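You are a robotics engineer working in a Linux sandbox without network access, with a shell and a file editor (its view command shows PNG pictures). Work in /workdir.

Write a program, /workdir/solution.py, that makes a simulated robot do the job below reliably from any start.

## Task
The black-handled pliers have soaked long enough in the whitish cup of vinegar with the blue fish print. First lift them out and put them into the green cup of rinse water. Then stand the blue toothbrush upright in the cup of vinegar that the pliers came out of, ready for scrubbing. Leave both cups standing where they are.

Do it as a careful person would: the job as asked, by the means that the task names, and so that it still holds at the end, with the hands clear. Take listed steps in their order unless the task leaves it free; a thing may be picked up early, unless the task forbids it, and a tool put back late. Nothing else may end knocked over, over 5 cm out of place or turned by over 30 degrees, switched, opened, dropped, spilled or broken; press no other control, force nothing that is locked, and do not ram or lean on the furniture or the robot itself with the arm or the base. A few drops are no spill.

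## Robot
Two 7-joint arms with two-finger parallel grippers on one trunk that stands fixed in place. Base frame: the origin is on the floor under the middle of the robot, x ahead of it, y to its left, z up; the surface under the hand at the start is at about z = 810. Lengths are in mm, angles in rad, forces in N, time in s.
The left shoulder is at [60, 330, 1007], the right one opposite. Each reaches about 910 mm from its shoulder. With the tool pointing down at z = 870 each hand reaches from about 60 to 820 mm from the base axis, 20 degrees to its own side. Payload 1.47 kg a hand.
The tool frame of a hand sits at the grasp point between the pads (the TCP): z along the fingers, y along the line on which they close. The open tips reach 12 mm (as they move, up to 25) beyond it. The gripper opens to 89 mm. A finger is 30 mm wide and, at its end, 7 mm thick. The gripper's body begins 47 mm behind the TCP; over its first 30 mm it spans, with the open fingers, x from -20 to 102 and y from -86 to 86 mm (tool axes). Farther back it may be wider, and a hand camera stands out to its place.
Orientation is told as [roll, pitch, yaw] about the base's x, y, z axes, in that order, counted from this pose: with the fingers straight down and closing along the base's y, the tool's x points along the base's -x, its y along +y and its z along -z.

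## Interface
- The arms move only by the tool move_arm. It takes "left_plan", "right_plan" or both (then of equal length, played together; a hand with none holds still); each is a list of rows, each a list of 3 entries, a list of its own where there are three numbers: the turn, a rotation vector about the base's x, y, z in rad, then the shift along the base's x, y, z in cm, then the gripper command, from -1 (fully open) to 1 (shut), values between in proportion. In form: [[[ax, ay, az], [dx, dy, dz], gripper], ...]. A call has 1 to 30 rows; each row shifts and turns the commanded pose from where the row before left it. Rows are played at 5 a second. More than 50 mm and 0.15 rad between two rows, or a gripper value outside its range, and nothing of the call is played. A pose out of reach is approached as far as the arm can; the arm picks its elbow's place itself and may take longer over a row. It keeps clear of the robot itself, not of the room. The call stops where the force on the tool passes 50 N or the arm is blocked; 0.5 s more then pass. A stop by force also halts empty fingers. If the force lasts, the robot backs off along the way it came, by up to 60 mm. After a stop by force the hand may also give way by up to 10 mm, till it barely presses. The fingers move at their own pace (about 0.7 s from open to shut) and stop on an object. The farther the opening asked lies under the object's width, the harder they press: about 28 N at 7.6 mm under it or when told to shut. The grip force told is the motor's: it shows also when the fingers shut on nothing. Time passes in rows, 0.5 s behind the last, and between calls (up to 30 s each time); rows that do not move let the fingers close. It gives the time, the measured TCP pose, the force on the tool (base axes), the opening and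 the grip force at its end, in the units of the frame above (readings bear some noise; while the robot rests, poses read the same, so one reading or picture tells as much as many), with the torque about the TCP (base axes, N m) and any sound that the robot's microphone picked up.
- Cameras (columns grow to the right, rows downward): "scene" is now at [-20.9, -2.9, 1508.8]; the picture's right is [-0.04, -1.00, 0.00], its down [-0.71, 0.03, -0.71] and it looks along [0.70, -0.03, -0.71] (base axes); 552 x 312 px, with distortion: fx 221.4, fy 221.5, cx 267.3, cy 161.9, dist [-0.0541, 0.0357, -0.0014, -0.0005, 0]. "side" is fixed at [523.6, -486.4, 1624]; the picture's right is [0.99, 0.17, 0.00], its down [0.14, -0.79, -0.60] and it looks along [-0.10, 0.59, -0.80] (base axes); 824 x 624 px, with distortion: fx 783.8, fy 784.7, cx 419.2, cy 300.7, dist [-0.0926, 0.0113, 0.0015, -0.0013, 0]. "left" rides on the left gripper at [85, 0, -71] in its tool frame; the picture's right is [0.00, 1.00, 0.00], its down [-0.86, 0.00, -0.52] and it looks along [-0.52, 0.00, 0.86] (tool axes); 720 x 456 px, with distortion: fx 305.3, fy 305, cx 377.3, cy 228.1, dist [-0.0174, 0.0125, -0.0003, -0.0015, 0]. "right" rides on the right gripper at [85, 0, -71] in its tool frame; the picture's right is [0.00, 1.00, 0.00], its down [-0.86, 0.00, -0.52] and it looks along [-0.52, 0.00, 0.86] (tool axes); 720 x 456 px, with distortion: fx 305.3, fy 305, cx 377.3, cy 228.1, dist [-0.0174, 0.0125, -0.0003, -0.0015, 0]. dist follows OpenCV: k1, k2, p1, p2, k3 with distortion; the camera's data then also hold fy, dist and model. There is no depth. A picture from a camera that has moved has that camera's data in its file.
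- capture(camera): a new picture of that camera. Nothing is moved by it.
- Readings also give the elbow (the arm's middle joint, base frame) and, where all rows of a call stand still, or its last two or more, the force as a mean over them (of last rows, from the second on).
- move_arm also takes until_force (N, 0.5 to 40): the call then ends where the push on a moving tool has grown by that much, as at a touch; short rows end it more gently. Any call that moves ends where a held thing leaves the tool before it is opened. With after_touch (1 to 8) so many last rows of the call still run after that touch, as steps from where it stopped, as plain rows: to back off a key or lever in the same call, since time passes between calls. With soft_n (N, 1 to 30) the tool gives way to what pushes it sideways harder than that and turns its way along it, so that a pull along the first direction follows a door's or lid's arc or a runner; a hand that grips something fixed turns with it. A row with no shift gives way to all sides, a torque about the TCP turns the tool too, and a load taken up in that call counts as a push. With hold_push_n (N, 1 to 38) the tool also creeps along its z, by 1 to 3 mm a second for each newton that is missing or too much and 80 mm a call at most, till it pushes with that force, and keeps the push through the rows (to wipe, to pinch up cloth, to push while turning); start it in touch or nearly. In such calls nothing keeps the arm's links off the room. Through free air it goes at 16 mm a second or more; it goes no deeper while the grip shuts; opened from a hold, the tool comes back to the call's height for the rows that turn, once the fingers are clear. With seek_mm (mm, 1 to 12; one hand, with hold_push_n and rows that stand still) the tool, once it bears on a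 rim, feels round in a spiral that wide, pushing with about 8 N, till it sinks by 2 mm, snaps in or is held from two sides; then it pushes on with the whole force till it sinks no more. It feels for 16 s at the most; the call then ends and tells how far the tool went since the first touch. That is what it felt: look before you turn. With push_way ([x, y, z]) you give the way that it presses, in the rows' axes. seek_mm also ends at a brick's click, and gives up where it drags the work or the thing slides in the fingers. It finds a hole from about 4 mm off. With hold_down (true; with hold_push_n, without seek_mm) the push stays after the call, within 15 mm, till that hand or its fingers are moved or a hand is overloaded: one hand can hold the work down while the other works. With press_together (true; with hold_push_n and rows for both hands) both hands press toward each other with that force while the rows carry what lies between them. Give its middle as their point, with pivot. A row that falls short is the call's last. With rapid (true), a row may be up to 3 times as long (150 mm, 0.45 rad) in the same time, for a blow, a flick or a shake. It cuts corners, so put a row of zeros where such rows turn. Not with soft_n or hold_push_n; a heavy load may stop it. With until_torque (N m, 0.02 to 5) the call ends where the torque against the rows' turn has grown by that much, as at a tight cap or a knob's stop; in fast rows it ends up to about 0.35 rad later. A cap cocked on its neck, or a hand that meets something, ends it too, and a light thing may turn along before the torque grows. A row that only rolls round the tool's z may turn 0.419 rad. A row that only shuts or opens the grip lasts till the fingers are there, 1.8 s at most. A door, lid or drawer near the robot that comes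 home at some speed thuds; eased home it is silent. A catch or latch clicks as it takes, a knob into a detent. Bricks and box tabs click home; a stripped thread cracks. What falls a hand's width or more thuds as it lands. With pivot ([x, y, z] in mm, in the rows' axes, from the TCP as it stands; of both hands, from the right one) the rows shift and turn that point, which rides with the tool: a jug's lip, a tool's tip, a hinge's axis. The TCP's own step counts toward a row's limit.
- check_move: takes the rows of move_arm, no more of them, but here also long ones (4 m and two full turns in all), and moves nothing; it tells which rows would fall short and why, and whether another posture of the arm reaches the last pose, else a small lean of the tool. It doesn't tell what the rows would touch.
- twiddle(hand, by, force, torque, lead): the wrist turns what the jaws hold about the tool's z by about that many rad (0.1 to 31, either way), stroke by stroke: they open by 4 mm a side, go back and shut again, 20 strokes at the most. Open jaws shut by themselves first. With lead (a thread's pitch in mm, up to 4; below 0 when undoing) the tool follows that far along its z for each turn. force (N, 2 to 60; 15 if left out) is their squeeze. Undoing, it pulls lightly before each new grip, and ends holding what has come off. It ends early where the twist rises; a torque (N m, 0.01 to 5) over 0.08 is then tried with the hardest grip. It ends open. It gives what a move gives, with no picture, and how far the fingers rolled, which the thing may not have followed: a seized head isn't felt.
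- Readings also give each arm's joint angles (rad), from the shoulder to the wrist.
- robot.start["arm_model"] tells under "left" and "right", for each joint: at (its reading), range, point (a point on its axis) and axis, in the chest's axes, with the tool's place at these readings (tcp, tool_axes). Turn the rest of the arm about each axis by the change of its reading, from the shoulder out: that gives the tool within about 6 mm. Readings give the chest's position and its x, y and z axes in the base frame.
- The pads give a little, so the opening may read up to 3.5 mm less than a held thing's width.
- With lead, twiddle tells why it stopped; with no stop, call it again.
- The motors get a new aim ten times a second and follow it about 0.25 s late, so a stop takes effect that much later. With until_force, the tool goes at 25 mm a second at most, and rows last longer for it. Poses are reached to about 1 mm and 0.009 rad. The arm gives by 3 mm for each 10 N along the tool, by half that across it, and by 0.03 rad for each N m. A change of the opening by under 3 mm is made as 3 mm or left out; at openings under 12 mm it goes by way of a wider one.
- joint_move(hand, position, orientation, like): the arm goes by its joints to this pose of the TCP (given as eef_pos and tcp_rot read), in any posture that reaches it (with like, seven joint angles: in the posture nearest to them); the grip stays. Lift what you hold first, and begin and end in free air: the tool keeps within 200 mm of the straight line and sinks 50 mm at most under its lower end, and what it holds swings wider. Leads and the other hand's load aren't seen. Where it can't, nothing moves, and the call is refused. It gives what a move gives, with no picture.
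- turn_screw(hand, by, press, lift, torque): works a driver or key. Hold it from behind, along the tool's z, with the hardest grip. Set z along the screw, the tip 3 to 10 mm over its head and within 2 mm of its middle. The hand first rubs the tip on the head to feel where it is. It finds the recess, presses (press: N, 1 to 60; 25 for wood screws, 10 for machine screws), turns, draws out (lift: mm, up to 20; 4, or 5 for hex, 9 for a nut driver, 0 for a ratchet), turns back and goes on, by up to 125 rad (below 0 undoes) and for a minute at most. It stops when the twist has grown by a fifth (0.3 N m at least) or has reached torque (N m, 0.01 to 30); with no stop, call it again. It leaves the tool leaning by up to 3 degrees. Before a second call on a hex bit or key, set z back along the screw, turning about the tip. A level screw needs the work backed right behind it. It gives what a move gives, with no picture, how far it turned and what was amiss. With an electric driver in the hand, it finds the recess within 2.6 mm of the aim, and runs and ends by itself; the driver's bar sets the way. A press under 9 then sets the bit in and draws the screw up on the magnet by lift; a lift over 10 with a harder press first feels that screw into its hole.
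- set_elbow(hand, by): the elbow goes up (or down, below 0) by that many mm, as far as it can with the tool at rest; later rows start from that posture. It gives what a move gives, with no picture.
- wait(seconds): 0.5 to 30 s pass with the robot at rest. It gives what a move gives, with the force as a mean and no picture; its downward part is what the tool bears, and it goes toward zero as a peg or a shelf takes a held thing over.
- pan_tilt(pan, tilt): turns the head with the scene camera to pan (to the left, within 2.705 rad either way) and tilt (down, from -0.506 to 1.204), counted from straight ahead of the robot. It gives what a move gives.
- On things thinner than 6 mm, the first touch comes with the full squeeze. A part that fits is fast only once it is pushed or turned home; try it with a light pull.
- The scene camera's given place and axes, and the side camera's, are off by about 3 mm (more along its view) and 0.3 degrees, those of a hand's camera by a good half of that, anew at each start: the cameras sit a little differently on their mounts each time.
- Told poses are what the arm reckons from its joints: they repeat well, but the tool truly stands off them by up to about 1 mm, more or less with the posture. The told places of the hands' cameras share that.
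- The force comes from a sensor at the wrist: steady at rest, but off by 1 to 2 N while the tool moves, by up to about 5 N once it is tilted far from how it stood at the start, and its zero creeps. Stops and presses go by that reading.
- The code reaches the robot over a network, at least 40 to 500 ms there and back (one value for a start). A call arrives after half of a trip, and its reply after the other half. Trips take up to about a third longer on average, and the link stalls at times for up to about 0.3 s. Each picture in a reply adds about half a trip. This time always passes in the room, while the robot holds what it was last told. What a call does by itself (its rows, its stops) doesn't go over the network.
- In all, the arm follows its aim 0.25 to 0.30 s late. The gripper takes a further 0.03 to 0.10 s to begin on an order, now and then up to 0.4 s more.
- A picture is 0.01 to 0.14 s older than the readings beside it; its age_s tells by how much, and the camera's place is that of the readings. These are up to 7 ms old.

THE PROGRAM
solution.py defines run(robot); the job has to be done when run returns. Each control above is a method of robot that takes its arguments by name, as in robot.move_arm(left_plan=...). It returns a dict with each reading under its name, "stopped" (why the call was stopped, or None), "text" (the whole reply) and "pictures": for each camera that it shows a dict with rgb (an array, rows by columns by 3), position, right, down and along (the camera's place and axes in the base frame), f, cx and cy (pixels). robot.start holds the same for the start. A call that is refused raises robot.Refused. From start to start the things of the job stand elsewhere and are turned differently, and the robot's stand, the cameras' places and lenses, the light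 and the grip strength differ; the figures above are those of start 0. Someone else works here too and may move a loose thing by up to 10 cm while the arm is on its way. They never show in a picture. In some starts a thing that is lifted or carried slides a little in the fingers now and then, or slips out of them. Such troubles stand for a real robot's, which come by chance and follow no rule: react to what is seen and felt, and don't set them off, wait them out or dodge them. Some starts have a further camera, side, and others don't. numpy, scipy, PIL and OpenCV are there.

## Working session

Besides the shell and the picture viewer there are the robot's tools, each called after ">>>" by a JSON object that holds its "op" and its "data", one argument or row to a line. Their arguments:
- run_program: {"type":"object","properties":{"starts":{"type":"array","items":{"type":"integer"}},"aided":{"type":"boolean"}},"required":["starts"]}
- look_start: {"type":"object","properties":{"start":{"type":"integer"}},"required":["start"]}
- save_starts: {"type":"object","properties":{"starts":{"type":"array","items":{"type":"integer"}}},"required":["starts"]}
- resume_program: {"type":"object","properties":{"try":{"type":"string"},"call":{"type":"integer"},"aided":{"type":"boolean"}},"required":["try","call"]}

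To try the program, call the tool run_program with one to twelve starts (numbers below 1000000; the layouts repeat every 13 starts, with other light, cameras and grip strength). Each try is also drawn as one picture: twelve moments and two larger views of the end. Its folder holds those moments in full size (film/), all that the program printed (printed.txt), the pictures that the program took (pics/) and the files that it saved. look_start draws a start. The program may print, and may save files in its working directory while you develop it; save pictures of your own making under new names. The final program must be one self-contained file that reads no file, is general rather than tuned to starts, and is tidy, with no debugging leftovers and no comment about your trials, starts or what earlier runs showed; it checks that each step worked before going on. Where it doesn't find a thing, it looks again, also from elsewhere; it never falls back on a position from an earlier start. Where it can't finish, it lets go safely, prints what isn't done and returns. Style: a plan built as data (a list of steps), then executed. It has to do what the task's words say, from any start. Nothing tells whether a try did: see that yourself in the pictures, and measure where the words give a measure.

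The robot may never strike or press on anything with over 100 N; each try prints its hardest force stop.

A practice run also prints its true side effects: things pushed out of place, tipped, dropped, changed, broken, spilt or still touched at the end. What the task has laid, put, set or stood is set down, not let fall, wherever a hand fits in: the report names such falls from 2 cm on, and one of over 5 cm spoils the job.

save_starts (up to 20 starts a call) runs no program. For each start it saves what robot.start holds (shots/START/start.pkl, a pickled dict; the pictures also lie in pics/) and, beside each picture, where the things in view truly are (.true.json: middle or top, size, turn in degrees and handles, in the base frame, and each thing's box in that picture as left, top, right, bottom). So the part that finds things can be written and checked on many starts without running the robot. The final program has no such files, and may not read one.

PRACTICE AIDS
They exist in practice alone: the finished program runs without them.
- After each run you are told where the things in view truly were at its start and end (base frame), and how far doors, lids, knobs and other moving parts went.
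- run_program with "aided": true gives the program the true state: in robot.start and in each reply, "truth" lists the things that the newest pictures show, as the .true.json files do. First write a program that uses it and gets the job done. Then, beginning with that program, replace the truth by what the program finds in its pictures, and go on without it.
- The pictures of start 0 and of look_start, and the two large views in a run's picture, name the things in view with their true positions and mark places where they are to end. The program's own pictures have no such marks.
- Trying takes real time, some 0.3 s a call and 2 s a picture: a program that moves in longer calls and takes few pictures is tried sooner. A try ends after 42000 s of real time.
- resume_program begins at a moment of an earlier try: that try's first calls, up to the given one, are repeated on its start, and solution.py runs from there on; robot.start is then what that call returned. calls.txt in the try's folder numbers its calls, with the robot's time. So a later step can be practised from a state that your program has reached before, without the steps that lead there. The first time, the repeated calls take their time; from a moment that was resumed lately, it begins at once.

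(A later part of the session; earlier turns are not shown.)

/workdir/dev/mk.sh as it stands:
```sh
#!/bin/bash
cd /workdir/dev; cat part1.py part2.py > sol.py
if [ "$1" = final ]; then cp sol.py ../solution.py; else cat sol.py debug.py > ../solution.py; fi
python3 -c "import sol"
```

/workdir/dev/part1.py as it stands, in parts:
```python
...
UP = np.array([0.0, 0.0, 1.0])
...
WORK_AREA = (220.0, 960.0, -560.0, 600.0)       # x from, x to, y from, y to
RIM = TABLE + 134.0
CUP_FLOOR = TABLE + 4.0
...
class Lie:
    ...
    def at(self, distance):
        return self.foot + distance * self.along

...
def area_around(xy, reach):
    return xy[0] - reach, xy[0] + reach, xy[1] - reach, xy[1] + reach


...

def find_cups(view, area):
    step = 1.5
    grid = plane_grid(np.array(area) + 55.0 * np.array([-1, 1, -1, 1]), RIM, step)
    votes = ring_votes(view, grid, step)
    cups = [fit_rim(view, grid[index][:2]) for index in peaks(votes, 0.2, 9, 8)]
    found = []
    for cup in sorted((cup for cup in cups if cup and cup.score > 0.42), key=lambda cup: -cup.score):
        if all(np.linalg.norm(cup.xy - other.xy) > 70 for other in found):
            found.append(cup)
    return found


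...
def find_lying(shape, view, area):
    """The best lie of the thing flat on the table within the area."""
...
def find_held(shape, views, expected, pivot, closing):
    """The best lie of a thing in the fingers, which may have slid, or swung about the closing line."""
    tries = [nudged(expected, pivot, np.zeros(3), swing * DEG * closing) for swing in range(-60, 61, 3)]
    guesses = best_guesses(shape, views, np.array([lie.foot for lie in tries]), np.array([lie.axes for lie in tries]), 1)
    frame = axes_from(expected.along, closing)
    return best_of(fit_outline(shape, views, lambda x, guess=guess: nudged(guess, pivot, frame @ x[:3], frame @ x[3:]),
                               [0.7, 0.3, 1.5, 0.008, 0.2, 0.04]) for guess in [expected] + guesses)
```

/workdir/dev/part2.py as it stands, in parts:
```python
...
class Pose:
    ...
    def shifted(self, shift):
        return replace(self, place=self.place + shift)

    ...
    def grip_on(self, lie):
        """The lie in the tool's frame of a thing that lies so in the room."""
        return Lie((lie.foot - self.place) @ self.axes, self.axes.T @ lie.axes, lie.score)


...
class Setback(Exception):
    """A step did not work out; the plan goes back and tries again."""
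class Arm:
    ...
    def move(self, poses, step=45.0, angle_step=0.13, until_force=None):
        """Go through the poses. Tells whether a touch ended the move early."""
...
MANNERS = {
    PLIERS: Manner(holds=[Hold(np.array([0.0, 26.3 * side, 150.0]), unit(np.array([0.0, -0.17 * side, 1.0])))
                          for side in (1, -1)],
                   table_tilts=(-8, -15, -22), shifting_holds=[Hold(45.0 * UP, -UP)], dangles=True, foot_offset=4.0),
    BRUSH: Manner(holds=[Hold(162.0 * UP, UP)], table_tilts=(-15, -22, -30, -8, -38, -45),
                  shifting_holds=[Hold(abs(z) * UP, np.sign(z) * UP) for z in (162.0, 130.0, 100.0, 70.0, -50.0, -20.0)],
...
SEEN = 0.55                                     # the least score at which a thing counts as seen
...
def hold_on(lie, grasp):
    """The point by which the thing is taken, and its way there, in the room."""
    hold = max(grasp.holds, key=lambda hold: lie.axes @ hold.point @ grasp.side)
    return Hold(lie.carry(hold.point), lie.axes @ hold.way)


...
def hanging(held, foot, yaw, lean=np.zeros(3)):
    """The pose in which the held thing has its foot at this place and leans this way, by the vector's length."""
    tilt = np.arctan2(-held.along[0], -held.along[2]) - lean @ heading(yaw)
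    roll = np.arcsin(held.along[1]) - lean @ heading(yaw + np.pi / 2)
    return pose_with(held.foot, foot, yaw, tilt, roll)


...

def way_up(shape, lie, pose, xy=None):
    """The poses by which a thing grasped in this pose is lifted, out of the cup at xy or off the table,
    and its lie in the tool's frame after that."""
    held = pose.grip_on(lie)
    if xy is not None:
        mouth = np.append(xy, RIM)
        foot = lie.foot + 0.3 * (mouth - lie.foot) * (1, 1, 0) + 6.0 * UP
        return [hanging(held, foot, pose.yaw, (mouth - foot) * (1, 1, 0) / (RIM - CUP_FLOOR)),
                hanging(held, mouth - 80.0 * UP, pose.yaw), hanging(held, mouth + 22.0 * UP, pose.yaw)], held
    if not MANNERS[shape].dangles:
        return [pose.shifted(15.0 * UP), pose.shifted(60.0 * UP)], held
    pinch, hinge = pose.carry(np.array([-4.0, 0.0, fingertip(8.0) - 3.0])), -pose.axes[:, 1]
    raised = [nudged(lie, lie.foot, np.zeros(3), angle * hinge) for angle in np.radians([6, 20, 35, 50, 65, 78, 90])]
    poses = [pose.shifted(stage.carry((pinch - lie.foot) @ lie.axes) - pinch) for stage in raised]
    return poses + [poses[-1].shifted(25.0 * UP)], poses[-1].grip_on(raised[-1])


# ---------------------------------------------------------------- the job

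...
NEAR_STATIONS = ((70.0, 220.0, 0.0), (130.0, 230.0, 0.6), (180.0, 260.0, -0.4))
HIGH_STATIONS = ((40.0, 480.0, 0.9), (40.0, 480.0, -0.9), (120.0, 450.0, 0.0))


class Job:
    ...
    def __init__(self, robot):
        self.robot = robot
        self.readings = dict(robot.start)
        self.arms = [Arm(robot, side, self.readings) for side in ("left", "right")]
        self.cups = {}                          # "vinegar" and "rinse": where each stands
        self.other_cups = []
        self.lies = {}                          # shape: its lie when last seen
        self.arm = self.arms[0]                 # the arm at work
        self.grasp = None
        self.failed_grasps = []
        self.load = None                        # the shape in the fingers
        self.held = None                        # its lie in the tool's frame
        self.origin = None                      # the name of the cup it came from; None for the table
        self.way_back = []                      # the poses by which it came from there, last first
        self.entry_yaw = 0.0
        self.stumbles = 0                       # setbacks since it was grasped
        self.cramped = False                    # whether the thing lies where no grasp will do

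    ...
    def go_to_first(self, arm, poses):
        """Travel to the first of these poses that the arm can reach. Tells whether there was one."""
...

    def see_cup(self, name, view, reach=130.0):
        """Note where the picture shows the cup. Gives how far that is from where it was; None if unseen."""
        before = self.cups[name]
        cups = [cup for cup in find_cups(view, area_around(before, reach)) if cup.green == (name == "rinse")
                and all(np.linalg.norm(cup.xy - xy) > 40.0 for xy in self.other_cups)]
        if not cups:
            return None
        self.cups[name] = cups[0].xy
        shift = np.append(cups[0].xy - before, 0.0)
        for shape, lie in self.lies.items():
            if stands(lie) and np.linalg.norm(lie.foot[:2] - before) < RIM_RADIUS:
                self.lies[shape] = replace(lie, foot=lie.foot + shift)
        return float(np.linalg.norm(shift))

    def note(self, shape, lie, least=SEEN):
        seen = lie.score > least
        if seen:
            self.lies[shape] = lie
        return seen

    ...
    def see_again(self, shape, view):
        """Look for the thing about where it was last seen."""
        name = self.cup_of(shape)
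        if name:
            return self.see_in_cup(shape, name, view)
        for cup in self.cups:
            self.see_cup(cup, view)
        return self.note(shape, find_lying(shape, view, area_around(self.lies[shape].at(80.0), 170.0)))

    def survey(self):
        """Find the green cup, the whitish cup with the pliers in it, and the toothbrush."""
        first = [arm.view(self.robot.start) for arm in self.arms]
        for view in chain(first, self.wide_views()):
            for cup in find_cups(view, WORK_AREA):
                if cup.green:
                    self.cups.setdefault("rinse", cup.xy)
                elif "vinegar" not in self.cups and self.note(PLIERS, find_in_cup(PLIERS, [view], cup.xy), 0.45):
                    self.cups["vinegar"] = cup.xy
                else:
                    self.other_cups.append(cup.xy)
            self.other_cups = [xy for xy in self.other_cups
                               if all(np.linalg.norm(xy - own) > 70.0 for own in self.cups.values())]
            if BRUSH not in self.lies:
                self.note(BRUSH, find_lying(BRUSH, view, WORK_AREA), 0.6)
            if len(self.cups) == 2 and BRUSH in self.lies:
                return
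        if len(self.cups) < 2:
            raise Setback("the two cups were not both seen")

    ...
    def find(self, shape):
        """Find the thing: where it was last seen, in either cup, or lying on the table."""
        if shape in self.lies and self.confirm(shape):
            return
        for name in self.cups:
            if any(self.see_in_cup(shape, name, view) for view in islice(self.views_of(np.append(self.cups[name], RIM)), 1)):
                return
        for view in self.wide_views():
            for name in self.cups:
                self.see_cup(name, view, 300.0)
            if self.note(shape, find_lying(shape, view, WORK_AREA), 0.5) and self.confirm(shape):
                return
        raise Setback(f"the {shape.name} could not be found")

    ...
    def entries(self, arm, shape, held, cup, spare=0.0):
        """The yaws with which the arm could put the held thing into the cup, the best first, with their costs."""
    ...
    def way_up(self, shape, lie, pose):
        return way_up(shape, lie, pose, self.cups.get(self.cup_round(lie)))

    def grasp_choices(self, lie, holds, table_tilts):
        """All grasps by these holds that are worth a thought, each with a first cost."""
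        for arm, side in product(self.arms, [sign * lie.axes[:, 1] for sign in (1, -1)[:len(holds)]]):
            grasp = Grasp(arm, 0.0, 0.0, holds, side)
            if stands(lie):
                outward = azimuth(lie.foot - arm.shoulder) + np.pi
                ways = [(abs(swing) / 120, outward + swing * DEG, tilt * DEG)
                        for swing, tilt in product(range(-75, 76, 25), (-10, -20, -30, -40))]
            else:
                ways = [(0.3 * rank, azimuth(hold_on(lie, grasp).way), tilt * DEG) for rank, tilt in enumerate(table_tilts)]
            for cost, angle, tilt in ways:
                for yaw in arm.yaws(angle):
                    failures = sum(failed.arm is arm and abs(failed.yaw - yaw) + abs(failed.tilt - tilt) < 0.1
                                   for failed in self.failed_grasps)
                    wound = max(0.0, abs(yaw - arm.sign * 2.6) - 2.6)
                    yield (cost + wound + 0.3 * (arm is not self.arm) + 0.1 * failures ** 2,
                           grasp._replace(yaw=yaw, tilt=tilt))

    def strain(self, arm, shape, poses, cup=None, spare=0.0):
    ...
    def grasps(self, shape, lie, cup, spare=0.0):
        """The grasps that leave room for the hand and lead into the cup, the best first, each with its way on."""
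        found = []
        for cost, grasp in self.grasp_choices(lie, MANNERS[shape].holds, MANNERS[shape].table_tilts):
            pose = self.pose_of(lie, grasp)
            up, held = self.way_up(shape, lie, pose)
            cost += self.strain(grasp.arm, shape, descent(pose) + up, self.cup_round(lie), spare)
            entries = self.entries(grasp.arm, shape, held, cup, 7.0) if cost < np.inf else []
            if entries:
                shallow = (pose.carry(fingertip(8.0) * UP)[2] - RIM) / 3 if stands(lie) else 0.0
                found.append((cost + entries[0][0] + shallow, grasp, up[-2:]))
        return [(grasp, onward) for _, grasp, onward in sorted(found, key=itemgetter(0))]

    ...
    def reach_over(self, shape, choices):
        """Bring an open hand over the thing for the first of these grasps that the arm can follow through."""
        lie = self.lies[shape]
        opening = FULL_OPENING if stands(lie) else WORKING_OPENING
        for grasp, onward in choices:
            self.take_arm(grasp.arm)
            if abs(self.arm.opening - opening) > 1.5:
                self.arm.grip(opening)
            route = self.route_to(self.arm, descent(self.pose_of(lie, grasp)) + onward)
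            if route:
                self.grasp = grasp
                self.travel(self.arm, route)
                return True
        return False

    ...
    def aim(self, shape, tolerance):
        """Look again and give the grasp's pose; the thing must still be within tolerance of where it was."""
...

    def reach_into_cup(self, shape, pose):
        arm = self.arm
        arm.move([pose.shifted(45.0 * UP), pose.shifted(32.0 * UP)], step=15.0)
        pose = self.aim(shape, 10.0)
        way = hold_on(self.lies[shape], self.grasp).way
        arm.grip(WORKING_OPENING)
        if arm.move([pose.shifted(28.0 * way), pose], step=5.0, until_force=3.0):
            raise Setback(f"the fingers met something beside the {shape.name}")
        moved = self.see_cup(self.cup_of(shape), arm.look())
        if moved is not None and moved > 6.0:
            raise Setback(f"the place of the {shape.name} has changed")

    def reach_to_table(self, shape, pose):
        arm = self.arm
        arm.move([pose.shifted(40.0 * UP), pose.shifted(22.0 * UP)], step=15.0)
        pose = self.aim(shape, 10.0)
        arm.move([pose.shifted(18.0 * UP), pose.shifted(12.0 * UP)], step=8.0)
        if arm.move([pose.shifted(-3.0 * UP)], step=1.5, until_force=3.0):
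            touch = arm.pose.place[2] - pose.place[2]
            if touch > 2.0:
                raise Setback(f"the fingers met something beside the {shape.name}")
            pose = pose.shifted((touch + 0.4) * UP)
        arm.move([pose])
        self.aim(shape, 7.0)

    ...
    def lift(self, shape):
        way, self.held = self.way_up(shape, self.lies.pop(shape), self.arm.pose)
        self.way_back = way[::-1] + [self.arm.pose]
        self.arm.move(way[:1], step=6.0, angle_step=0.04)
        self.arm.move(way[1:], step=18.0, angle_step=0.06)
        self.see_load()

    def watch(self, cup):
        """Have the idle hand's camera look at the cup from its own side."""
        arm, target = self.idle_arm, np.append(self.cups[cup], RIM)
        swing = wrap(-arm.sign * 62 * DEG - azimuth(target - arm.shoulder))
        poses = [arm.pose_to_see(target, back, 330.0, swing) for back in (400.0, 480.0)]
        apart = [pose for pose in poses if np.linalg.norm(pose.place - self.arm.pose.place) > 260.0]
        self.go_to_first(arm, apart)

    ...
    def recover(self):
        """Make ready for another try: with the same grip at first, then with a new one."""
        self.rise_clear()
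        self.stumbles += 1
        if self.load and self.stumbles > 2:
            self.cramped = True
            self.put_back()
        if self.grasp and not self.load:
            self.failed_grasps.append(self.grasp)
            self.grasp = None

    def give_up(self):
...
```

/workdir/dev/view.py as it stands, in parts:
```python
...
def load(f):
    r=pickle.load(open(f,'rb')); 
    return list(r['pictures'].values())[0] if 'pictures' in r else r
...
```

```bash
cd /workdir/dev; python3 - <<'E'
s=open('part2.py').read()
def rep(a,b):
    global s
    assert s.count(a)==1,(s.count(a),a)
    s=s.replace(a,b)

# straight lift off the table
a=s.index('def way_up(shape, lie, pose, xy=None):'); b=s.index('# ---------------------------------------------------------------- the job')
s=s[:a]+'''def way_up(shape, lie, pose, xy=None):
    """The poses by which a thing grasped in this pose is lifted, out of the cup at xy or off the table."""
    if xy is None:
        return [pose.shifted(rise * UP) for rise in (15.0, shape.length if MANNERS[shape].dangles else 60.0)]
    held, mouth = pose.grip_on(lie), np.append(xy, RIM)
    foot = lie.foot + 0.3 * (mouth - lie.foot) * (1, 1, 0) + 6.0 * UP
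    return [hanging(held, foot, pose.yaw, (mouth - foot) * (1, 1, 0) / (RIM - CUP_FLOOR)),
            hanging(held, mouth - 80.0 * UP, pose.yaw), hanging(held, mouth + 22.0 * UP, pose.yaw)]


'''+s[b:]
rep('''            up, held = self.way_up(shape, lie, pose)
''','''            up = self.way_up(shape, lie, pose)
''')
rep("self.entries(grasp.arm, shape, held, cup, 7.0)","self.entries(grasp.arm, shape, pose.grip_on(lie), cup, 7.0)")
rep("way, self.held = self.way_up(shape, self.lies.pop(shape), self.arm.pose)","way = self.way_up(shape, self.lies.pop(shape), self.arm.pose)")

# tried grasps
rep("        self.failed_grasps = []\n","        self.tried = []                         # earlier grasps, each with the lie it was meant for\n")
rep('''                    failures = sum(failed.arm is arm and abs(failed.yaw - yaw) + abs(failed.tilt - tilt) < 0.1
                                   for failed in self.failed_grasps)
                    wound = max(0.0, abs(yaw - arm.sign * 2.6) - 2.6)
                    yield (cost + wound + 0.3 * (arm is not self.arm) + 0.1 * failures ** 2,
                           grasp._replace(yaw=yaw, tilt=tilt))
''','''                    grasp = grasp._replace(yaw=yaw, tilt=tilt)
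                    failures = self.failures(lie, grasp)
                    wound = max(0.0, abs(yaw - arm.sign * 2.6) - 2.6)
                    if failures < 2:
                        yield cost + wound + 0.3 * (arm is not self.arm) + 1.5 * failures, grasp
''')
rep('''    def grasp_choices(self, lie, holds, table_tilts):
''','''    def failures(self, lie, grasp):
        """How often much the same grasp has been tried on a thing that lay so."""
        return sum(old.arm is grasp.arm and abs(old.yaw - grasp.yaw) + abs(old.tilt - grasp.tilt) < 0.2
                   and np.linalg.norm(hold_on(old_lie, old).point - hold_on(lie, grasp).point) < 10.0
                   for old, old_lie in self.tried)

    def grasp_choices(self, lie, holds, table_tilts):
''')
rep('''                self.grasp = grasp
                self.travel''','''                self.grasp = grasp
                self.tried.append((grasp, lie))
                self.travel''')
rep('''        if self.grasp and not self.load:
            self.failed_grasps.append(self.grasp)
            self.grasp = None
''','')

# cups
rep('''    def see_cup(self, name, view, reach=130.0):
        """Note where the picture shows the cup. Gives how far that is from where it was; None if unseen."""
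        before = self.cups[name]
        cups = [cup for cup in find_cups(view, area_around(before, reach)) if cup.green == (name == "rinse")
                and all(np.linalg.norm(cup.xy - xy) > 40.0 for xy in self.other_cups)]
        if not cups:
            return None
        self.cups[name] = cups[0].xy
        shift = np.append(cups[0].xy - before, 0.0)
''','''    def see_cup(self, name, view):
        """Note where the picture shows the cup. Gives how far that is from where it was; None if unseen."""
        before = self.cups[name]
        cups = [cup for cup in find_cups(view, area_around(before, CUP_STRAY))
                if cup.green == (name == "rinse") and np.linalg.norm(cup.xy - before) < CUP_STRAY
                and (cup.green or apart(cup.xy, self.other_cups))]
        if not cups:
            return None
        self.cups[name] = max(cups, key=lambda cup: cup.score - np.linalg.norm(cup.xy - before) / 300).xy
        self.other_cups = [xy for xy in self.other_cups if apart(xy, self.cups.values())]
        shift = np.append(self.cups[name] - before, 0.0)
''')
rep('''    def note(self, shape, lie, least=SEEN):
''','''    def see_cups(self, view, area):
        """Note where the picture shows the job's cups, and any others within the area."""
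        for name in self.cups:
            self.see_cup(name, view)
        self.other_cups += [cup.xy for cup in find_cups(view, area)
                            if cup.score > 0.6 and apart(cup.xy, [*self.cups.values(), *self.other_cups])]

    def note(self, shape, lie, least=SEEN):
''')
rep('''        for cup in self.cups:
            self.see_cup(cup, view)
        return self.note(shape, find_lying(shape, view, area_around(self.lies[shape].at(80.0), 170.0)))
''','''        area = area_around(self.lies[shape].at(80.0), 170.0)
        self.see_cups(view, area)
        return self.note(shape, find_lying(shape, view, area))
''')
rep('''            self.other_cups = [xy for xy in self.other_cups
                               if all(np.linalg.norm(xy - own) > 70.0 for own in self.cups.values())]
''','''            self.other_cups = [xy for xy in self.other_cups if apart(xy, self.cups.values())]
''')
rep('''            for name in self.cups:
                self.see_cup(name, view, 300.0)
''','''            self.see_cups(view, WORK_AREA)
''')
rep('''HIGH_STATIONS = ((40.0, 480.0, 0.9), (40.0, 480.0, -0.9), (120.0, 450.0, 0.0))
''','''HIGH_STATIONS = ((40.0, 480.0, 0.9), (40.0, 480.0, -0.9), (120.0, 450.0, 0.0))
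CUP_STRAY = 130.0                               # how far from its last place a cup is looked for
''')
rep("        apart = [pose for pose in poses if np.linalg.norm(pose.place - self.arm.pose.place) > 260.0]\n        self.go_to_first(arm, apart)",
    "        self.go_to_first(arm, [pose for pose in poses if np.linalg.norm(pose.place - self.arm.pose.place) > 260.0])")

# guarded descents
rep('''    def reach_into_cup(self, shape, pose):
        arm = self.arm
        arm.move([pose.shifted(45.0 * UP), pose.shifted(32.0 * UP)], step=15.0)
''','''    def feel_through(self, shape, poses, force):
        """Bring the empty fingers slowly through the poses; they must meet nothing."""
        if self.arm.move(poses, step=5.0, until_force=force):
            raise Setback(f"the hand met something beside the {shape.name}")

    def reach_into_cup(self, shape, pose):
        arm = self.arm
        self.feel_through(shape, [pose.shifted(45.0 * UP), pose.shifted(32.0 * UP)], 4.0)
''')
rep('''        if arm.move([pose.shifted(28.0 * way), pose], step=5.0, until_force=3.0):
            raise Setback(f"the fingers met something beside the {shape.name}")
''','''        self.feel_through(shape, [pose.shifted(28.0 * way), pose], 3.0)
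''')
rep('''        arm.move([pose.shifted(40.0 * UP), pose.shifted(22.0 * UP)], step=15.0)
        pose = self.aim(shape, 10.0)
        arm.move([pose.shifted(18.0 * UP), pose.shifted(12.0 * UP)], step=8.0)
''','''        self.feel_through(shape, [pose.shifted(40.0 * UP), pose.shifted(22.0 * UP)], 4.0)
        pose = self.aim(shape, 10.0)
        self.feel_through(shape, [pose.shifted(18.0 * UP), pose.shifted(12.0 * UP)], 4.0)
''')
open('part2.py','w').write(s)

s=open('part1.py').read()
rep('''        if all(np.linalg.norm(cup.xy - other.xy) > 70 for other in found):
''','''        if apart(cup.xy, [other.xy for other in found]):
''')
rep('''def find_cups(view, area):
''','''def apart(xy, others):
    """Whether a cup at xy is none of the cups at these other places."""
    return all(np.linalg.norm(xy - other) > 70.0 for other in others)


def find_cups(view, area):
''')
rep("for swing in range(-60, 61, 3)]","for swing in range(-90, 91, 3)]")
open('part1.py','w').write(s)
E
cat fault.py mkf.sh; ./mkf.sh "{'pliers':100.0}"; python3 - <<'E'
import json,glob,numpy as np
for s in range(13):
    T={}
    for f in glob.glob(f'/workdir/shots/{s}/pics/*.true.json'):
        d=json.load(open(f))
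        if isinstance(d,dict): d=d.get('things',d)
        for t in d: T[t['name']]=t
    if s==0: print(T['fish print cup'], list(T))
    v=np.array(T['fish print cup']['centre'][:2]); b=np.array(T['blue toothbrush']['centre'][:2])
    o=[(round(float(np.linalg.norm(np.array(t['centre'][:2])-b))),round(float(np.linalg.norm(np.array(t['centre'][:2])-v))),n,t['centre'][2]) for n,t in T.items() if 'centre' in t and n not in('blue toothbrush','long-nose pliers') and t['centre'][2]>822]
    print(s,sorted(o)[:5])
E
```

```text
FAULT = __FAULT__
_carry = Job.carry
_done = set()
def _faulty(job, shape, cup):
    if shape.name in FAULT and shape.name not in _done:
        _done.add(shape.name); arm = job.arm
        rng = np.random.default_rng(int(abs(job.robot.start['left_eef_pos'][0]) * 10))
        yaw = job.entries(arm, shape, job.held, cup)[0][1]
        route = job.route_to(arm, way_into_cup(shape, job.held, job.cups[cup], yaw))
        path = subdivide([arm.pose] + route, 20.0, 0.1)
        far = [i for i, p in enumerate(path) if min(np.linalg.norm(spine(shape, p.holding(job.held))[:, :2] - xy, axis=1).min() for xy in job.cups.values()) > 60]
        if shape is PLIERS:
            v = job.cups['vinegar']
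            for _ in range(500):
                xy = v + rng.uniform(-200, 200, 2)
                if 470 < xy[0] < 640 and min(np.linalg.norm(xy - c) for c in job.cups.values()) > 150: break
            goal = hanging(job.held, np.append(xy, RIM + 25), arm.pose.yaw + rng.uniform(-0.5, 0.5))
            job.go_to_first(arm, [goal]); arm.move([goal.shifted(-FAULT[shape.name] * UP)])
        else:
            arm.move(path[:far[int(rng.uniform(0.4, 1) * len(far))] + 1])
        arm.grip(30.0, 30.0, 30.0); arm.grip(0.0)
        raise Setback('forced drop')
    _carry(job, shape, cup)
Job.carry = _faulty
#!/bin/bash
cd /workdir/dev; ./mk.sh; sed "s/__FAULT__/$1/" fault.py >> ../solution.py
{'name': 'fish print cup', 'centre': [611.0, 160.0, 877.0], 'size': [91.0, 91.0, 134.0], 'yaw': -90.0, 'tilt': 0, 'foot_top_z': [810.0, 944.0], 'box': [311, 211, 378, 301]} ['long-nose pliers', 'rinse cup', 'blue toothbrush', 'pliers handle', 'fish print cup']
0 [(185, 307, 'rinse cup', 877.0), (230, 0, 'fish print cup', 877.0), (244, 18, 'pliers handle', 893.0)]Traceback (most recent call last):
  File "<stdin>", line 9, in <module>
KeyError: 'fish print cup'
```

>>> {"op": "run_program", "data": {
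  "starts": [33,29,27,14,15,21],
  "aided": true
}}

```text
start 33: the program ran to its end; ended at 214 s after 151 calls; force stops 0; side effects: pliers was dropped, not set down; picture: runs/021_start33/film.png
truly, at the start (base frame, mm): long-nose pliers middle [612.0, 54.0, 889.0], turned -155.0 degrees; rinse cup middle [446.0, -38.0, 877.0], turned 35.0 degrees; blue toothbrush middle [473.0, 270.0, 818.0], turned 34.0 degrees; pliers handle middle [603.0, 78.0, 893.0], turned to -0.0 degrees (shut 0.0, open 42.0); fish print cup middle [601.0, 60.0, 877.0], turned -90.0 degrees
truly, at the end (base frame, mm): long-nose pliers middle [582.0, 174.0, 815.0], turned 100.0 degrees; rinse cup middle [446.0, -38.0, 877.0], turned 35.0 degrees; blue toothbrush middle [473.0, 270.0, 818.0], turned 34.0 degrees
truly, parts that move: pliers handle turns from 0 (shut) to 42 (open) degrees: -0 at the start, -0 to 0.1 on the way, -0 at the end; dial turns from 0 (shut) to 355 (open) degrees: 0 at the start, 0 to 0 on the way, 0 at the end
carry the pliers over the rinse cup: forced drop
reach over the pliers: no grasp of the pliers is in reach
make room round the pliers: the fingers do not hold the pliers
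make room round the pliers: the fingers do not hold the pliers
make room round the pliers: the fingers do not hold the pliers
make room round the pliers: the fingers do not hold the pliers
make room round the pliers: the fingers do not hold the pliers
Not done: make room round the pliers; reach over the pliers; grasp the pliers; lift the pliers; carry the pliers over the rinse cup; lower the pliers into the rinse cup; let go of the pliers; check the pliers in the rinse cup; find the toothbrush; make room round the toothbrush; reach over the toothbrush; grasp the toothbrush; lift the toothbrush; carry the toothbrush over the vinegar cup; lower the toothbrush into the vinegar cup; let go of the toothbrush; check the toothbrush in the vinegar cup; check the pliers once more; take the hands clear

start 29: the program ran to its end; ended at 194 s after 120 calls; force stops 0; side effects: pliers was dropped, not set down; picture: runs/021_start29/film.png
truly, at the start (base frame, mm): long-nose pliers middle [691.0, 158.0, 889.0], turned -155.0 degrees; rinse cup middle [636.0, -36.0, 877.0], turned 148.0 degrees; blue toothbrush middle [513.0, 250.0, 818.0], turned 7.0 degrees; soak cup top [680.0, 164.0, 814.0], turned -90.0 degrees
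truly, at the end (base frame, mm): long-nose pliers middle [654.0, 278.0, 815.0], turned 152.0 degrees; rinse cup middle [636.0, -36.0, 877.0], turned 148.0 degrees; blue toothbrush middle [513.0, 250.0, 818.0], turned 7.0 degrees; soak cup top [680.0, 164.0, 814.0], turned -90.0 degrees
truly, parts that move: pliers handle turns from 0 (shut) to 42 (open) degrees: -0 at the start, -0 to 0.1 on the way, 0 at the end; dial turns from 0 (shut) to 355 (open) degrees: 0 at the start, 0 to 0 on the way, 0 at the end
carry the pliers over the rinse cup: forced drop
reach over the pliers: no grasp of the pliers is in reach
make room round the pliers: the fingers do not hold the pliers
make room round the pliers: the pliers did not show under the hand
make room round the pliers: the pliers did not show under the hand
make room round the pliers: the fingers met something beside the pliers
make room round the pliers: the pliers did not show under the hand
Not done: make room round the pliers; reach over the pliers; grasp the pliers; lift the pliers; carry the pliers over the rinse cup; lower the pliers into the rinse cup; let go of the pliers; check the pliers in the rinse cup; find the toothbrush; make room round the toothbrush; reach over the toothbrush; grasp the toothbrush; lift the toothbrush; carry the toothbrush over the vinegar cup; lower the toothbrush into the vinegar cup; let go of the toothbrush; check the toothbrush in the vinegar cup; check the pliers once more; take the hands clear

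start 27: the program ran to its end; ended at 215 s after 131 calls; force stops 0; side effects: none; picture: runs/021_start27/film.png
truly, at the start (base frame, mm): long-nose pliers middle [741.0, 72.0, 889.0], turned -155.0 degrees; rinse cup middle [492.0, -301.0, 877.0], turned 39.0 degrees; blue toothbrush middle [634.0, 214.0, 818.0], turned -105.0 degrees; soak cup top [730.0, 78.0, 814.0], turned -90.0 degrees
truly, at the end (base frame, mm): long-nose pliers middle [509.0, -288.0, 893.0], turned 167.0 degrees; rinse cup middle [492.0, -301.0, 877.0], turned 39.0 degrees; blue toothbrush middle [759.0, 81.0, 907.0], turned 10.0 degrees; soak cup top [730.0, 78.0, 814.0], turned -90.0 degrees; pliers handle middle [511.0, -315.0, 897.0], turned to 0.5 degrees (shut 0.0, open 42.0)
truly, parts that move: pliers handle turns from 0 (shut) to 42 (open) degrees: -0 at the start, -0 to 0.5 on the way, 0.5 at the end
carry the pliers over the rinse cup: forced drop
The pliers are in the rinse cup and the toothbrush stands in the vinegar cup.

start 14: the program ran to its end; ended at 361 s after 250 calls; force stops 0; side effects: pliers was dropped, not set down; picture: runs/021_start14/film.png
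truly, at the start (base frame, mm): long-nose pliers middle [741.0, 72.0, 889.0], turned -155.0 degrees; rinse cup middle [492.0, -301.0, 877.0], turned 39.0 degrees; blue toothbrush middle [634.0, 214.0, 818.0], turned -105.0 degrees; soak cup top [730.0, 78.0, 814.0], turned -90.0 degrees
truly, at the end (base frame, mm): long-nose pliers middle [472.0, 237.0, 815.0], turned -7.0 degrees; rinse cup middle [492.0, -301.0, 877.0], turned 39.0 degrees; blue toothbrush middle [634.0, 214.0, 818.0], turned -105.0 degrees; soak cup top [730.0, 78.0, 814.0], turned -90.0 degrees
truly, parts that move: pliers handle turns from 0 (shut) to 42 (open) degrees: -0 at the start, -0 to 0.3 on the way, 0.3 at the end
carry the pliers over the rinse cup: forced drop
find the pliers: the pliers could not be found
find the pliers: the pliers could not be found
find the pliers: the pliers could not be found
Not done: find the pliers; make room round the pliers; reach over the pliers; grasp the pliers; lift the pliers; carry the pliers over the rinse cup; lower the pliers into the rinse cup; let go of the pliers; check the pliers in the rinse cup; find the toothbrush; make room round the toothbrush; reach over the toothbrush; grasp the toothbrush; lift the toothbrush; carry the toothbrush over the vinegar cup; lower the toothbrush into the vinegar cup; let go of the toothbrush; check the toothbrush in the vinegar cup; check the pliers once more; take the hands clear

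start 15: the program ran to its end; ended at 259 s after 151 calls; force stops 0; side effects: pliers was dropped, not set down; picture: runs/021_start15/film.png
truly, at the start (base frame, mm): long-nose pliers middle [641.0, 191.0, 889.0], turned -155.0 degrees; rinse cup middle [464.0, 18.0, 877.0], turned 54.0 degrees; blue toothbrush middle [389.0, 166.0, 818.0], turned -143.0 degrees; pliers handle middle [632.0, 215.0, 893.0], turned to -0.0 degrees (shut 0.0, open 42.0)
truly, at the end (base frame, mm): long-nose pliers middle [557.0, 291.0, 815.0], turned 120.0 degrees; rinse cup middle [464.0, 18.0, 877.0], turned 54.0 degrees; blue toothbrush middle [389.0, 166.0, 818.0], turned -143.0 degrees; soak cup top [630.0, 197.0, 814.0], turned -90.0 degrees
truly, parts that move: pliers handle turns from 0 (shut) to 42 (open) degrees: -0 at the start, -0 to 0.1 on the way, 0 at the end
carry the pliers over the rinse cup: forced drop
reach over the pliers: no grasp of the pliers is in reach
make room round the pliers: the fingers do not hold the pliers
make room round the pliers: the fingers do not hold the pliers
make room round the pliers: the fingers do not hold the pliers
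make room round the pliers: the fingers do not hold the pliers
make room round the pliers: the fingers do not hold the pliers
Not done: make room round the pliers; reach over the pliers; grasp the pliers; lift the pliers; carry the pliers over the rinse cup; lower the pliers into the rinse cup; let go of the pliers; check the pliers in the rinse cup; find the toothbrush; make room round the toothbrush; reach over the toothbrush; grasp the toothbrush; lift the toothbrush; carry the toothbrush over the vinegar cup; lower the toothbrush into the vinegar cup; let go of the toothbrush; check the toothbrush in the vinegar cup; check the pliers once more; take the hands clear

start 21: the program ran to its end; ended at 229 s after 156 calls; force stops 0; side effects: none; picture: runs/021_start21/film.png
truly, at the start (base frame, mm): long-nose pliers middle [737.0, 54.0, 889.0], turned -155.0 degrees; rinse cup middle [458.0, -20.0, 877.0], turned -56.0 degrees; blue toothbrush middle [471.0, 135.0, 818.0], turned 24.0 degrees; soak cup top [726.0, 60.0, 814.0], turned -90.0 degrees
truly, at the end (base frame, mm): long-nose pliers middle [474.0, -23.0, 891.0], turned 151.0 degrees; rinse cup middle [458.0, -20.0, 877.0], turned -56.0 degrees; blue toothbrush middle [755.0, 53.0, 908.0], turned -13.0 degrees; soak cup top [726.0, 60.0, 814.0], turned -90.0 degrees
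truly, parts that move: pliers handle turns from 0 (shut) to 42 (open) degrees: -0 at the start, -0 to 0.3 on the way, 0.3 at the end
carry the pliers over the rinse cup: forced drop
carry the toothbrush over the vinegar cup: the left arm was stopped: stopped in row 4 (left hand): the held thing left the tool; the commanded pose is now the measured one
The pliers are in the rinse cup and the toothbrush stands in the vinegar cup.
```

```bash
cd /workdir/runs; for r in 021_start33 021_start15; do echo "#### $r"; grep -v "^    cups" $r/log.txt | cut -c1-170 | sed -n 30,82p; done
```

```text
#### 021_start33
  22 t35.8 l rows 3 [585.3, 235.7, 1037.1] F[0.4, 0.0, 0.0] w30.0  long[597,179,816]y98t1 fish[602,56,877]y-90t0 
  23 t37.4 l rows 1 [585.3, 235.7, 1037.1] F[0.6, 0.0, 0.1] w0.0  long[596,179,815]y98t1 
== recover
  24 t38.5 l rows 1 [585.3, 235.7, 1037.1] F[0.6, 0.0, 0.1] w24.0   
  25 t39.5 l rows 2 [585.0, 235.6, 1070.7] F[0.5, -0.3, 0.0] w24.0   
== find pliers
  27 t42.2 l rows 10 [384.8, 19.7, 1054.1] F[0.0, 0.0, 1.0] w24.0   
  28 capture left 
    find_in_cup foot[442.8 -50.2 811.9] lean 13 az 125 s0.09
  30 t45.3 l rows 6 [529.1, 97.4, 1053.5] F[0.4, -0.1, 0.5] w24.0   
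  31 capture left 
    find_in_cup foot[590.   65.3 814. ] lean 12 az 126 s0.13
  33 t48.4 l rows 6 [417.1, 136.8, 1150.0] F[0.5, 0.0, 1.1] w24.0   
  34 capture left 
    find_lying foot[597.2 261.2 815. ] lean 90 az -83 s0.73
  36 t52.0 l rows 7 [527.5, 203.4, 984.9] F[0.0, 0.3, 0.9] w24.0   
  37 capture left 
    find_lying foot[596.1 260.9 815. ] lean 90 az -83 s0.72
== approach pliers rinse
!! SETBACK no grasp of the pliers is in reach
== recover
  38 t54.7 l rows 5 [527.8, 203.0, 1068.1] F[0.7, -0.2, 0.8] w24.0   
== find pliers
  40 t56.1 l rows 4 [526.4, 203.1, 984.6] F[0.4, -0.3, 0.9] w24.0   
  41 capture left 
    find_lying foot[595.8 260.3 815. ] lean 90 az -83 s0.72
== make_room pliers rinse
  43 t59.9 l rows 11 [544.3, 134.2, 1190.2] F[0.5, 0.1, -0.3] w24.0   
  44 capture left 
  46 t64.3 l rows 18 [575.6, 251.0, 1190.3] F[-0.1, -0.2, 0.5] w24.0   
  47 capture left 
  48 t66.3 l rows 1 [575.6, 251.0, 1190.1] F[-0.1, -0.2, 0.6] w26.7   
  50 t68.5 l rows 8 [603.1, 209.9, 900.0] F[-0.1, -0.5, 0.6] w26.7   
== take pliers
  51 capture left 
    find_lying foot[598.1 260.7 815. ] lean 90 az -83 s0.68
  52 t71.8 l rows 9 [603.3, 210.5, 859.7] F[-0.1, -0.4, 0.4] w26.7   
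  53 capture left 
    find_lying foot[597.3 260.8 815. ] lean 90 az -83 s0.63
  54 t74.0 l rows 3 [603.8, 210.5, 851.0] F[-0.3, 0.2, 0.3] w26.7   
  55 t76.8 l rows 10 [604.0, 210.6, 838.8] F[-0.1, -0.1, 0.6] w27.3   stopped in row 10 (left hand): the force on the tool changed by as much as was asked; the commanded 
  56 t77.6 l rows 1 [603.9, 210.6, 838.9] F[0.2, -0.2, 0.6] w27.3   
  57 capture left 
    find_lying foot[597.8 260.8 815. ] lean 90 az -83 s0.63
  58 t79.9 l rows 4 [603.9, 210.6, 839.0] F[0.2, 0.1, 0.2] w20.8  long[594,178,815]y98t1 
!! SETBACK the fingers do not hold the pliers
!! SETBACK the fingers do not hold the pliers
== recover
  59 t81.1 l rows 1 [603.9, 210.6, 839.0] F[0.1, 0.0, 0.3] w45.1   
  60 t84.1 l rows 12 [603.3, 211.5, 1065.8] F[-0.3, -0.1, -0.1] w45.1   
== find pliers
  62 t87.7 l rows 15 [527.7, 202.2, 984.7] F[0.3, -0.4, 0.9] w45.1   
  63 capture left 
#### 021_start15
  22 t42.8 l rows 3 [471.9, 388.4, 1032.4] F[-0.2, -0.4, 0.5] w30.4  long[566,299,820]y117t5 
  23 t44.1 l rows 1 [471.9, 388.4, 1032.4] F[-0.2, -0.5, 0.5] w0.0  long[566,299,815]y119t1 
== recover
  24 t45.6 l rows 1 [471.9, 388.4, 1032.4] F[-0.2, -0.4, 0.5] w24.1   
  25 t46.8 l rows 2 [471.6, 387.7, 1071.3] F[-0.3, -0.5, 0.7] w24.1   
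== find pliers
  27 t50.0 l rows 10 [398.2, 71.2, 1053.4] F[-1.5, -0.9, 0.3] w24.1   
  28 capture left 
    find_in_cup foot[486.5  34.2 812.1] lean 16 az 178 s0.07
  30 t54.6 l rows 7 [551.3, 217.4, 1053.8] F[-0.6, -1.1, 0.5] w24.1   
  31 capture left 
    find_in_cup foot[644.6 213.6 810.8] lean 12 az 177 s0.01
  33 t58.6 l rows 6 [417.3, 135.5, 1150.2] F[-1.2, -0.9, 0.4] w24.1   
  34 capture left 
    find_lying foot[538.4 376.1 815. ] lean 90 az -61 s0.71
  36 t63.2 l rows 8 [494.9, 310.2, 984.7] F[-0.2, -1.1, 0.6] w24.1   
  37 capture left 
    find_lying foot[538.6 375.2 815. ] lean 90 az -61 s0.73
== approach pliers rinse
!! SETBACK no grasp of the pliers is in reach
== recover
  38 t66.4 l rows 5 [494.8, 310.5, 1067.3] F[-0.4, -0.7, 0.8] w24.1   
== find pliers
  40 t68.4 l rows 4 [495.4, 308.8, 985.2] F[0.0, -1.0, -0.2] w24.1   
  41 capture left 
    find_lying foot[537.7 375.2 815. ] lean 90 az -61 s0.72
== make_room pliers rinse
  43 t73.2 l rows 11 [526.2, 246.8, 1190.6] F[1.7, 0.2, 0.6] w24.1   
  44 capture left 
  46 t78.5 l rows 18 [533.1, 366.5, 1191.2] F[-1.8, -0.7, -0.1] w24.1   
  47 capture left 
  48 t81.0 l rows 1 [533.0, 366.4, 1191.0] F[-1.8, -0.6, 0.0] w26.7   
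  50 t83.8 l rows 8 [562.3, 331.3, 898.5] F[-0.7, -0.7, -0.3] w26.7   
== take pliers
  51 capture left 
    find_lying foot[538.7 375.7 815. ] lean 90 az -62 s0.68
  52 t87.7 l rows 8 [562.5, 330.7, 861.0] F[-1.3, -0.3, -0.3] w26.7   
  53 capture left 
    find_lying foot[539.9 375.8 815. ] lean 90 az -62 s0.68
  54 t90.2 l rows 3 [564.1, 331.2, 851.4] F[-1.2, -0.5, -0.4] w26.7   
  55 t93.2 l rows 11 [563.0, 331.1, 839.3] F[-0.8, -0.6, 0.3] w26.7   stopped in row 11 (left hand): the force on the tool changed by as much as was asked; the commanded 
  56 t94.3 l rows 1 [563.1, 331.1, 839.3] F[-1.0, -0.5, -0.1] w26.7   
  57 capture left 
    find_lying foot[538.1 375.7 815. ] lean 90 az -61 s0.66
  58 t97.2 l rows 4 [563.5, 331.3, 839.6] F[-1.0, -0.5, -0.1] w20.8  long[565,298,815]y120t1 
!! SETBACK the fingers do not hold the pliers
!! SETBACK the fingers do not hold the pliers
== recover
  59 t98.5 l rows 1 [563.7, 331.4, 839.4] F[-1.1, -0.6, 0.1] w45.2   
  60 t101.8 l rows 12 [563.0, 331.6, 1066.0] F[-1.6, -0.6, -0.2] w45.2   
== find pliers
  62 t105.6 l rows 13 [493.8, 309.7, 985.3] F[-0.2, -0.7, 0.6] w45.2   
  63 capture left 
```

```bash
cd /workdir/runs; for r in 021_start29 021_start14; do echo "#### $r"; grep -v "^    cups" $r/log.txt | cut -c1-170 | sed -n 28,92p; done
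```

```text
#### 021_start29
  20 t37.5 l rows 8 [605.3, 274.1, 1138.4] F[-0.3, -0.6, -1.9] w9.2  long[605,289,1052]y-60t90 
  21 t38.8 l rows 3 [603.8, 272.5, 1037.8] F[-0.6, -0.8, -1.5] w9.2  long[604,287,951]y-59t90 
  22 t40.6 l rows 3 [603.7, 272.2, 1037.7] F[-0.7, -0.8, -0.6] w29.7  long[649,284,815]y153t1 
  23 t41.9 l rows 1 [603.7, 272.2, 1037.7] F[-0.9, -0.8, -0.8] w0.0   
== recover
  24 t43.3 l rows 1 [603.7, 272.2, 1037.7] F[-0.6, -1.0, -0.6] w23.9   
  25 t44.4 l rows 2 [603.6, 272.2, 1071.1] F[-0.8, -0.9, -1.0] w23.9   
== find pliers
  27 t47.4 l rows 10 [602.3, 185.9, 1054.0] F[-1.4, 0.2, -0.7] w23.9   
  28 capture left 
    find_in_cup foot[680.  140.8 810.7] lean 11 az 151 s0.01
  30 t51.1 l rows 7 [563.0, 6.3, 1054.2] F[-2.1, 0.6, -1.4] w23.9   
  31 capture left 
    find_in_cup foot[636.1 -45.7 814.2] lean 17 az 163 s0.05
  33 t55.1 l rows 7 [418.6, 136.3, 1149.4] F[-1.9, 0.8, -1.2] w23.9   
  34 capture left 
    find_lying foot[585.7 329.6 815. ] lean 90 az -27 s0.66
  36 t60.4 l rows 9 [575.0, 298.2, 985.7] F[-1.6, -0.4, -1.2] w23.9   
  37 capture left 
    find_lying foot[583.4 329.3 815. ] lean 90 az -28 s0.74
== approach pliers rinse
!! SETBACK no grasp of the pliers is in reach
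== recover
  38 t64.5 l rows 5 [574.8, 297.6, 1066.6] F[-1.4, -0.3, -1.3] w23.9   
== find pliers
  40 t66.2 l rows 4 [571.6, 297.9, 985.1] F[-1.5, 0.0, -1.7] w23.9   
  41 capture left 
    find_lying foot[583.9 330.  815. ] lean 90 az -28 s0.75
== make_room pliers rinse
  43 t70.6 l rows 11 [603.1, 234.5, 1190.4] F[0.3, -1.1, -0.3] w23.9   
  44 capture left 
  46 t75.4 l rows 18 [611.5, 354.4, 1190.4] F[-1.2, 0.7, -0.9] w23.9   
  47 capture left 
  48 t78.0 l rows 1 [611.4, 354.3, 1190.1] F[-1.2, 0.9, -0.9] w26.9   
  50 t81.2 l rows 11 [633.5, 304.4, 897.6] F[-0.1, 0.0, -0.5] w26.9   
== take pliers
  51 capture left 
    find_lying foot[585.6 332.5 815. ] lean 90 az -29 s0.65
  52 t84.7 l rows 8 [634.4, 305.3, 860.2] F[-0.6, 0.2, -0.8] w26.9   
  53 capture left 
    find_lying foot[586.4 332.9 815. ] lean 90 az -29 s0.60
  54 t87.0 l rows 3 [634.4, 306.3, 849.5] F[-0.3, -0.2, -0.4] w26.9   
  55 t89.8 l rows 10 [634.6, 306.4, 839.8] F[-1.6, 0.7, 2.8] w20.7  long[654,280,815]y152t1 stopped in row 10 (left hand): the force on the tool changed by as much as was
  56 t90.7 l rows 1 [635.2, 305.2, 838.6] F[-0.7, -0.2, -0.3] w25.5   
  57 capture left 
    find_lying foot[592.4 331.8 815. ] lean 90 az -31 s0.55
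  58 t93.8 l rows 4 [634.8, 304.7, 840.0] F[-1.1, -0.2, 2.1] w20.7  long[654,279,815]y152t1 
!! SETBACK the fingers do not hold the pliers
!! SETBACK the fingers do not hold the pliers
== recover
  59 t94.9 l rows 1 [634.8, 304.7, 838.7] F[-0.5, 0.0, -0.6] w45.3   
  60 t98.1 l rows 12 [634.6, 304.6, 1064.9] F[0.0, 0.2, -0.4] w45.3   
== find pliers
  62 t100.8 l rows 9 [578.3, 295.0, 984.5] F[-1.2, -0.5, -1.2] w45.3   
  63 capture left 
    find_lying foot[589.  325.9 815. ] lean 90 az -29 s0.72
== make_room pliers rinse
  65 t105.5 l rows 11 [607.6, 230.9, 1190.9] F[0.0, -1.3, -0.6] w45.3   
  66 capture left 
  68 t110.3 l rows 18 [617.8, 349.3, 1190.8] F[-1.4, 0.9, -0.8] w45.3   
  69 capture left 
  70 t112.6 l rows 1 [617.4, 349.1, 1190.7] F[-1.3, 0.6, -1.1] w26.0   
  72 t116.5 l rows 11 [625.4, 306.0, 900.2] F[1.0, 0.0, 0.5] w26.0   
== take pliers
  73 capture left 
#### 021_start14
  20 t40.3 l rows 12 [541.6, 255.2, 1130.3] F[0.7, -0.3, -1.4] w9.6  long[550,264,1048]y-74t90 
  21 t42.0 l rows 3 [542.6, 255.5, 1030.9] F[0.7, -0.3, -1.4] w9.6  long[551,264,948]y-76t90 
  22 t43.6 l rows 3 [542.7, 255.3, 1031.2] F[0.6, -0.3, -0.1] w30.0  long[472,237,816]y-7t179 
  23 t45.0 l rows 1 [542.7, 255.3, 1031.2] F[0.5, -0.2, 0.1] w0.0  long[472,237,815]y-7t179 
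== recover
  24 t46.5 l rows 1 [542.7, 255.2, 1031.2] F[0.6, -0.3, -0.2] w24.0   
  25 t47.9 l rows 2 [541.6, 255.6, 1069.1] F[0.4, -0.8, -0.1] w24.0   
== find pliers
  27 t51.5 l rows 12 [260.0, 479.5, 1199.9] F[-0.1, 0.2, 0.4] w24.0   
  29 t54.5 r rows 9 [409.7, -301.6, 1054.4] F[-1.7, 0.8, 1.1] w88.8   
  30 capture right 
    find_in_cup foot[ 516.1 -282.   811.6] lean 8 az -178 s0.02
  32 t59.8 r rows 12 [660.9, 35.2, 1054.3] F[-1.4, 0.7, 0.7] w88.8   
  33 capture right 
    find_in_cup foot[716.9  95.6 812.8] lean 11 az -131 s0.01
  35 t64.5 r rows 9 [417.5, -136.9, 1150.0] F[-1.0, 1.1, 0.7] w88.8   
  36 capture right 
    find_lying foot[ 301.3 -207.4  815. ] lean 90 az 95 s0.81
  37 check right hand would fall short: row 3 (row 3: joint 2, 4 at its end (1 is at the shoulder); short by 21.0 mm and 0.0 rad; another posture of the arm reaches the l
  38 check right hand would fall short: row 6 (row 6: the arm would meet the robot's body; short by 6.0 mm and 0.07 rad; another posture of the arm reaches the last pose)
  39 check right hand would fall short: row 6 (row 6: joint 2, 4 at its end (1 is at the shoulder); short by 22.0 mm and 0.0 rad; another posture of the arm reaches the l
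  41 t71.2 r rows 9 [176.5, -140.7, 994.4] F[-1.6, 1.1, 1.4] w88.8   
  42 capture right 
    find_lying foot[0. 0. 0.] lean 0 az 0 s0.00
  43 check right hand would fall short: row 3, 4 (row 3: joint 1, 2 at its end (1 is at the shoulder); short by 48.0 mm and 0.332 rad; another posture of the arm reaches 
  45 t78.9 r rows 27 [222.2, -269.7, 1026.3] F[-0.5, 1.3, 0.9] w88.8   
  46 capture right 
    find_lying foot[0. 0. 0.] lean 0 az 0 s0.00
  48 t83.4 r rows 12 [376.1, -310.2, 1150.2] F[-1.6, 0.8, 0.8] w88.8   
  49 capture right 
    find_lying foot[ 261.9 -321.8  815. ] lean 90 az 87 s0.77
  50 check right hand would fall short: row 3 (row 3: the arm would meet the robot's body; short by 59.0 mm and 0.0 rad; no clear posture reaches the last pose from here;
  51 check right hand would fall short: row 6 (row 6: joint 2 at its end (1 is at the shoulder); short by 21.0 mm and 0.227 rad; no clear posture reaches the last pose fr
  52 check right hand would fall short: row 6 (row 6: the arm would meet the robot's body; short by 59.0 mm and 0.0 rad; no clear posture reaches the last pose from here;
  53 check right hand would fall short: row 3 (row 3: the arm would meet the robot's body; short by 25.0 mm and 0.0 rad; no clear posture reaches the last pose from here;
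  54 check right hand would fall short: row 6 (row 6: the arm would meet the robot's body; short by 11.0 mm and 0.175 rad; no clear posture reaches the last pose from her
  55 check right hand would fall short: row 6 (row 6: the arm would meet the robot's body; short by 25.0 mm and 0.0 rad; no clear posture reaches the last pose from here;
  56 check right hand would fall short: row 4 (row 4: the arm would meet the robot's body; short by 32.0 mm and 0.0 rad; no clear posture reaches the last pose from here)
  57 check right hand would fall short: row 6, 7 (row 6: the arm would meet the robot's body; short by 2.0 mm and 0.07 rad; no clear posture reaches the last pose from he
  58 check right hand would fall short: row 7 (row 7: the arm would meet the robot's body; short by 32.0 mm and 0.0 rad; no clear posture reaches the last pose from here)
  60 t91.0 r rows 8 [259.1, -480.2, 1199.8] F[-0.8, 0.1, 0.4] w88.8   
  61 check left hand would fall short: row 3 (row 3: the arm would meet the robot's body; short by 46.0 mm and 0.052 rad; another posture of the arm reaches the last pose
  62 check left hand would fall short: row 5, 6 (row 5: the arm would meet the robot's body; short by 33.0 mm and 0.332 rad; another posture of the arm reaches the last p
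  63 check left hand would fall short: row 4 (row 4: the arm would meet the robot's body; short by 46.0 mm and 0.07 rad; another posture of the arm reaches the last pose)
  64 check left hand would fall short: row 2, 3, 4 (row 2: the arm would meet the robot's body; short by 62.0 mm and 0.07 rad; another posture of the arm reaches the last
  65 check left hand would fall short: row 4, 5, 6 (row 4: the arm would meet the robot's body; short by 82.0 mm and 0.0 rad; another posture of the arm reaches the last 
  66 check left hand would fall short: row 3, 4, 5 (row 3: the arm would meet the robot's body; short by 48.0 mm and 0.07 rad; another posture of the arm reaches the last
  68 t97.7 l rows 17 [275.0, -83.0, 1026.5] F[0.0, -0.5, 1.8] w24.0   
  69 capture left 
    find_lying foot[  36.7 -387.1  815. ] lean 90 az 17 s0.47
  71 t103.7 l rows 17 [260.4, 479.8, 1199.6] F[0.1, 0.2, 0.3] w24.0   
  73 t107.3 r rows 12 [529.1, -188.3, 1149.5] F[-1.7, 1.9, 1.3] w88.8   
  74 capture right 
    find_lying foot[554.9 226.4 815. ] lean 90 az 169 s0.63
  76 t112.9 r rows 12 [260.1, -481.1, 1199.9] F[-0.4, 0.3, 0.2] w88.8   
  77 check left hand would fall short: row 3 (row 3: the arm would meet the robot's body; short by 30.0 mm and 0.0 rad; another posture of the arm reaches the last pose)
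  79 t118.3 l rows 17 [395.4, 257.6, 984.9] F[0.7, -0.4, -0.3] w24.0   
  80 capture left 
    find_lying foot[600.8 279.4 815. ] lean 90 az -151 s0.30
  82 t123.2 l rows 10 [364.9, 196.6, 994.5] F[0.4, -0.5, -0.5] w24.0   
  83 capture left 
    find_lying foot[555.5 256.9 815. ] lean 90 az -177 s0.48
  85 t128.1 l rows 11 [419.0, 136.2, 1150.1] F[0.3, -0.4, 0.1] w24.0   
  86 capture left 
    find_lying foot[ 767.2 -184.4  815. ] lean 90 az -92 s0.42
```

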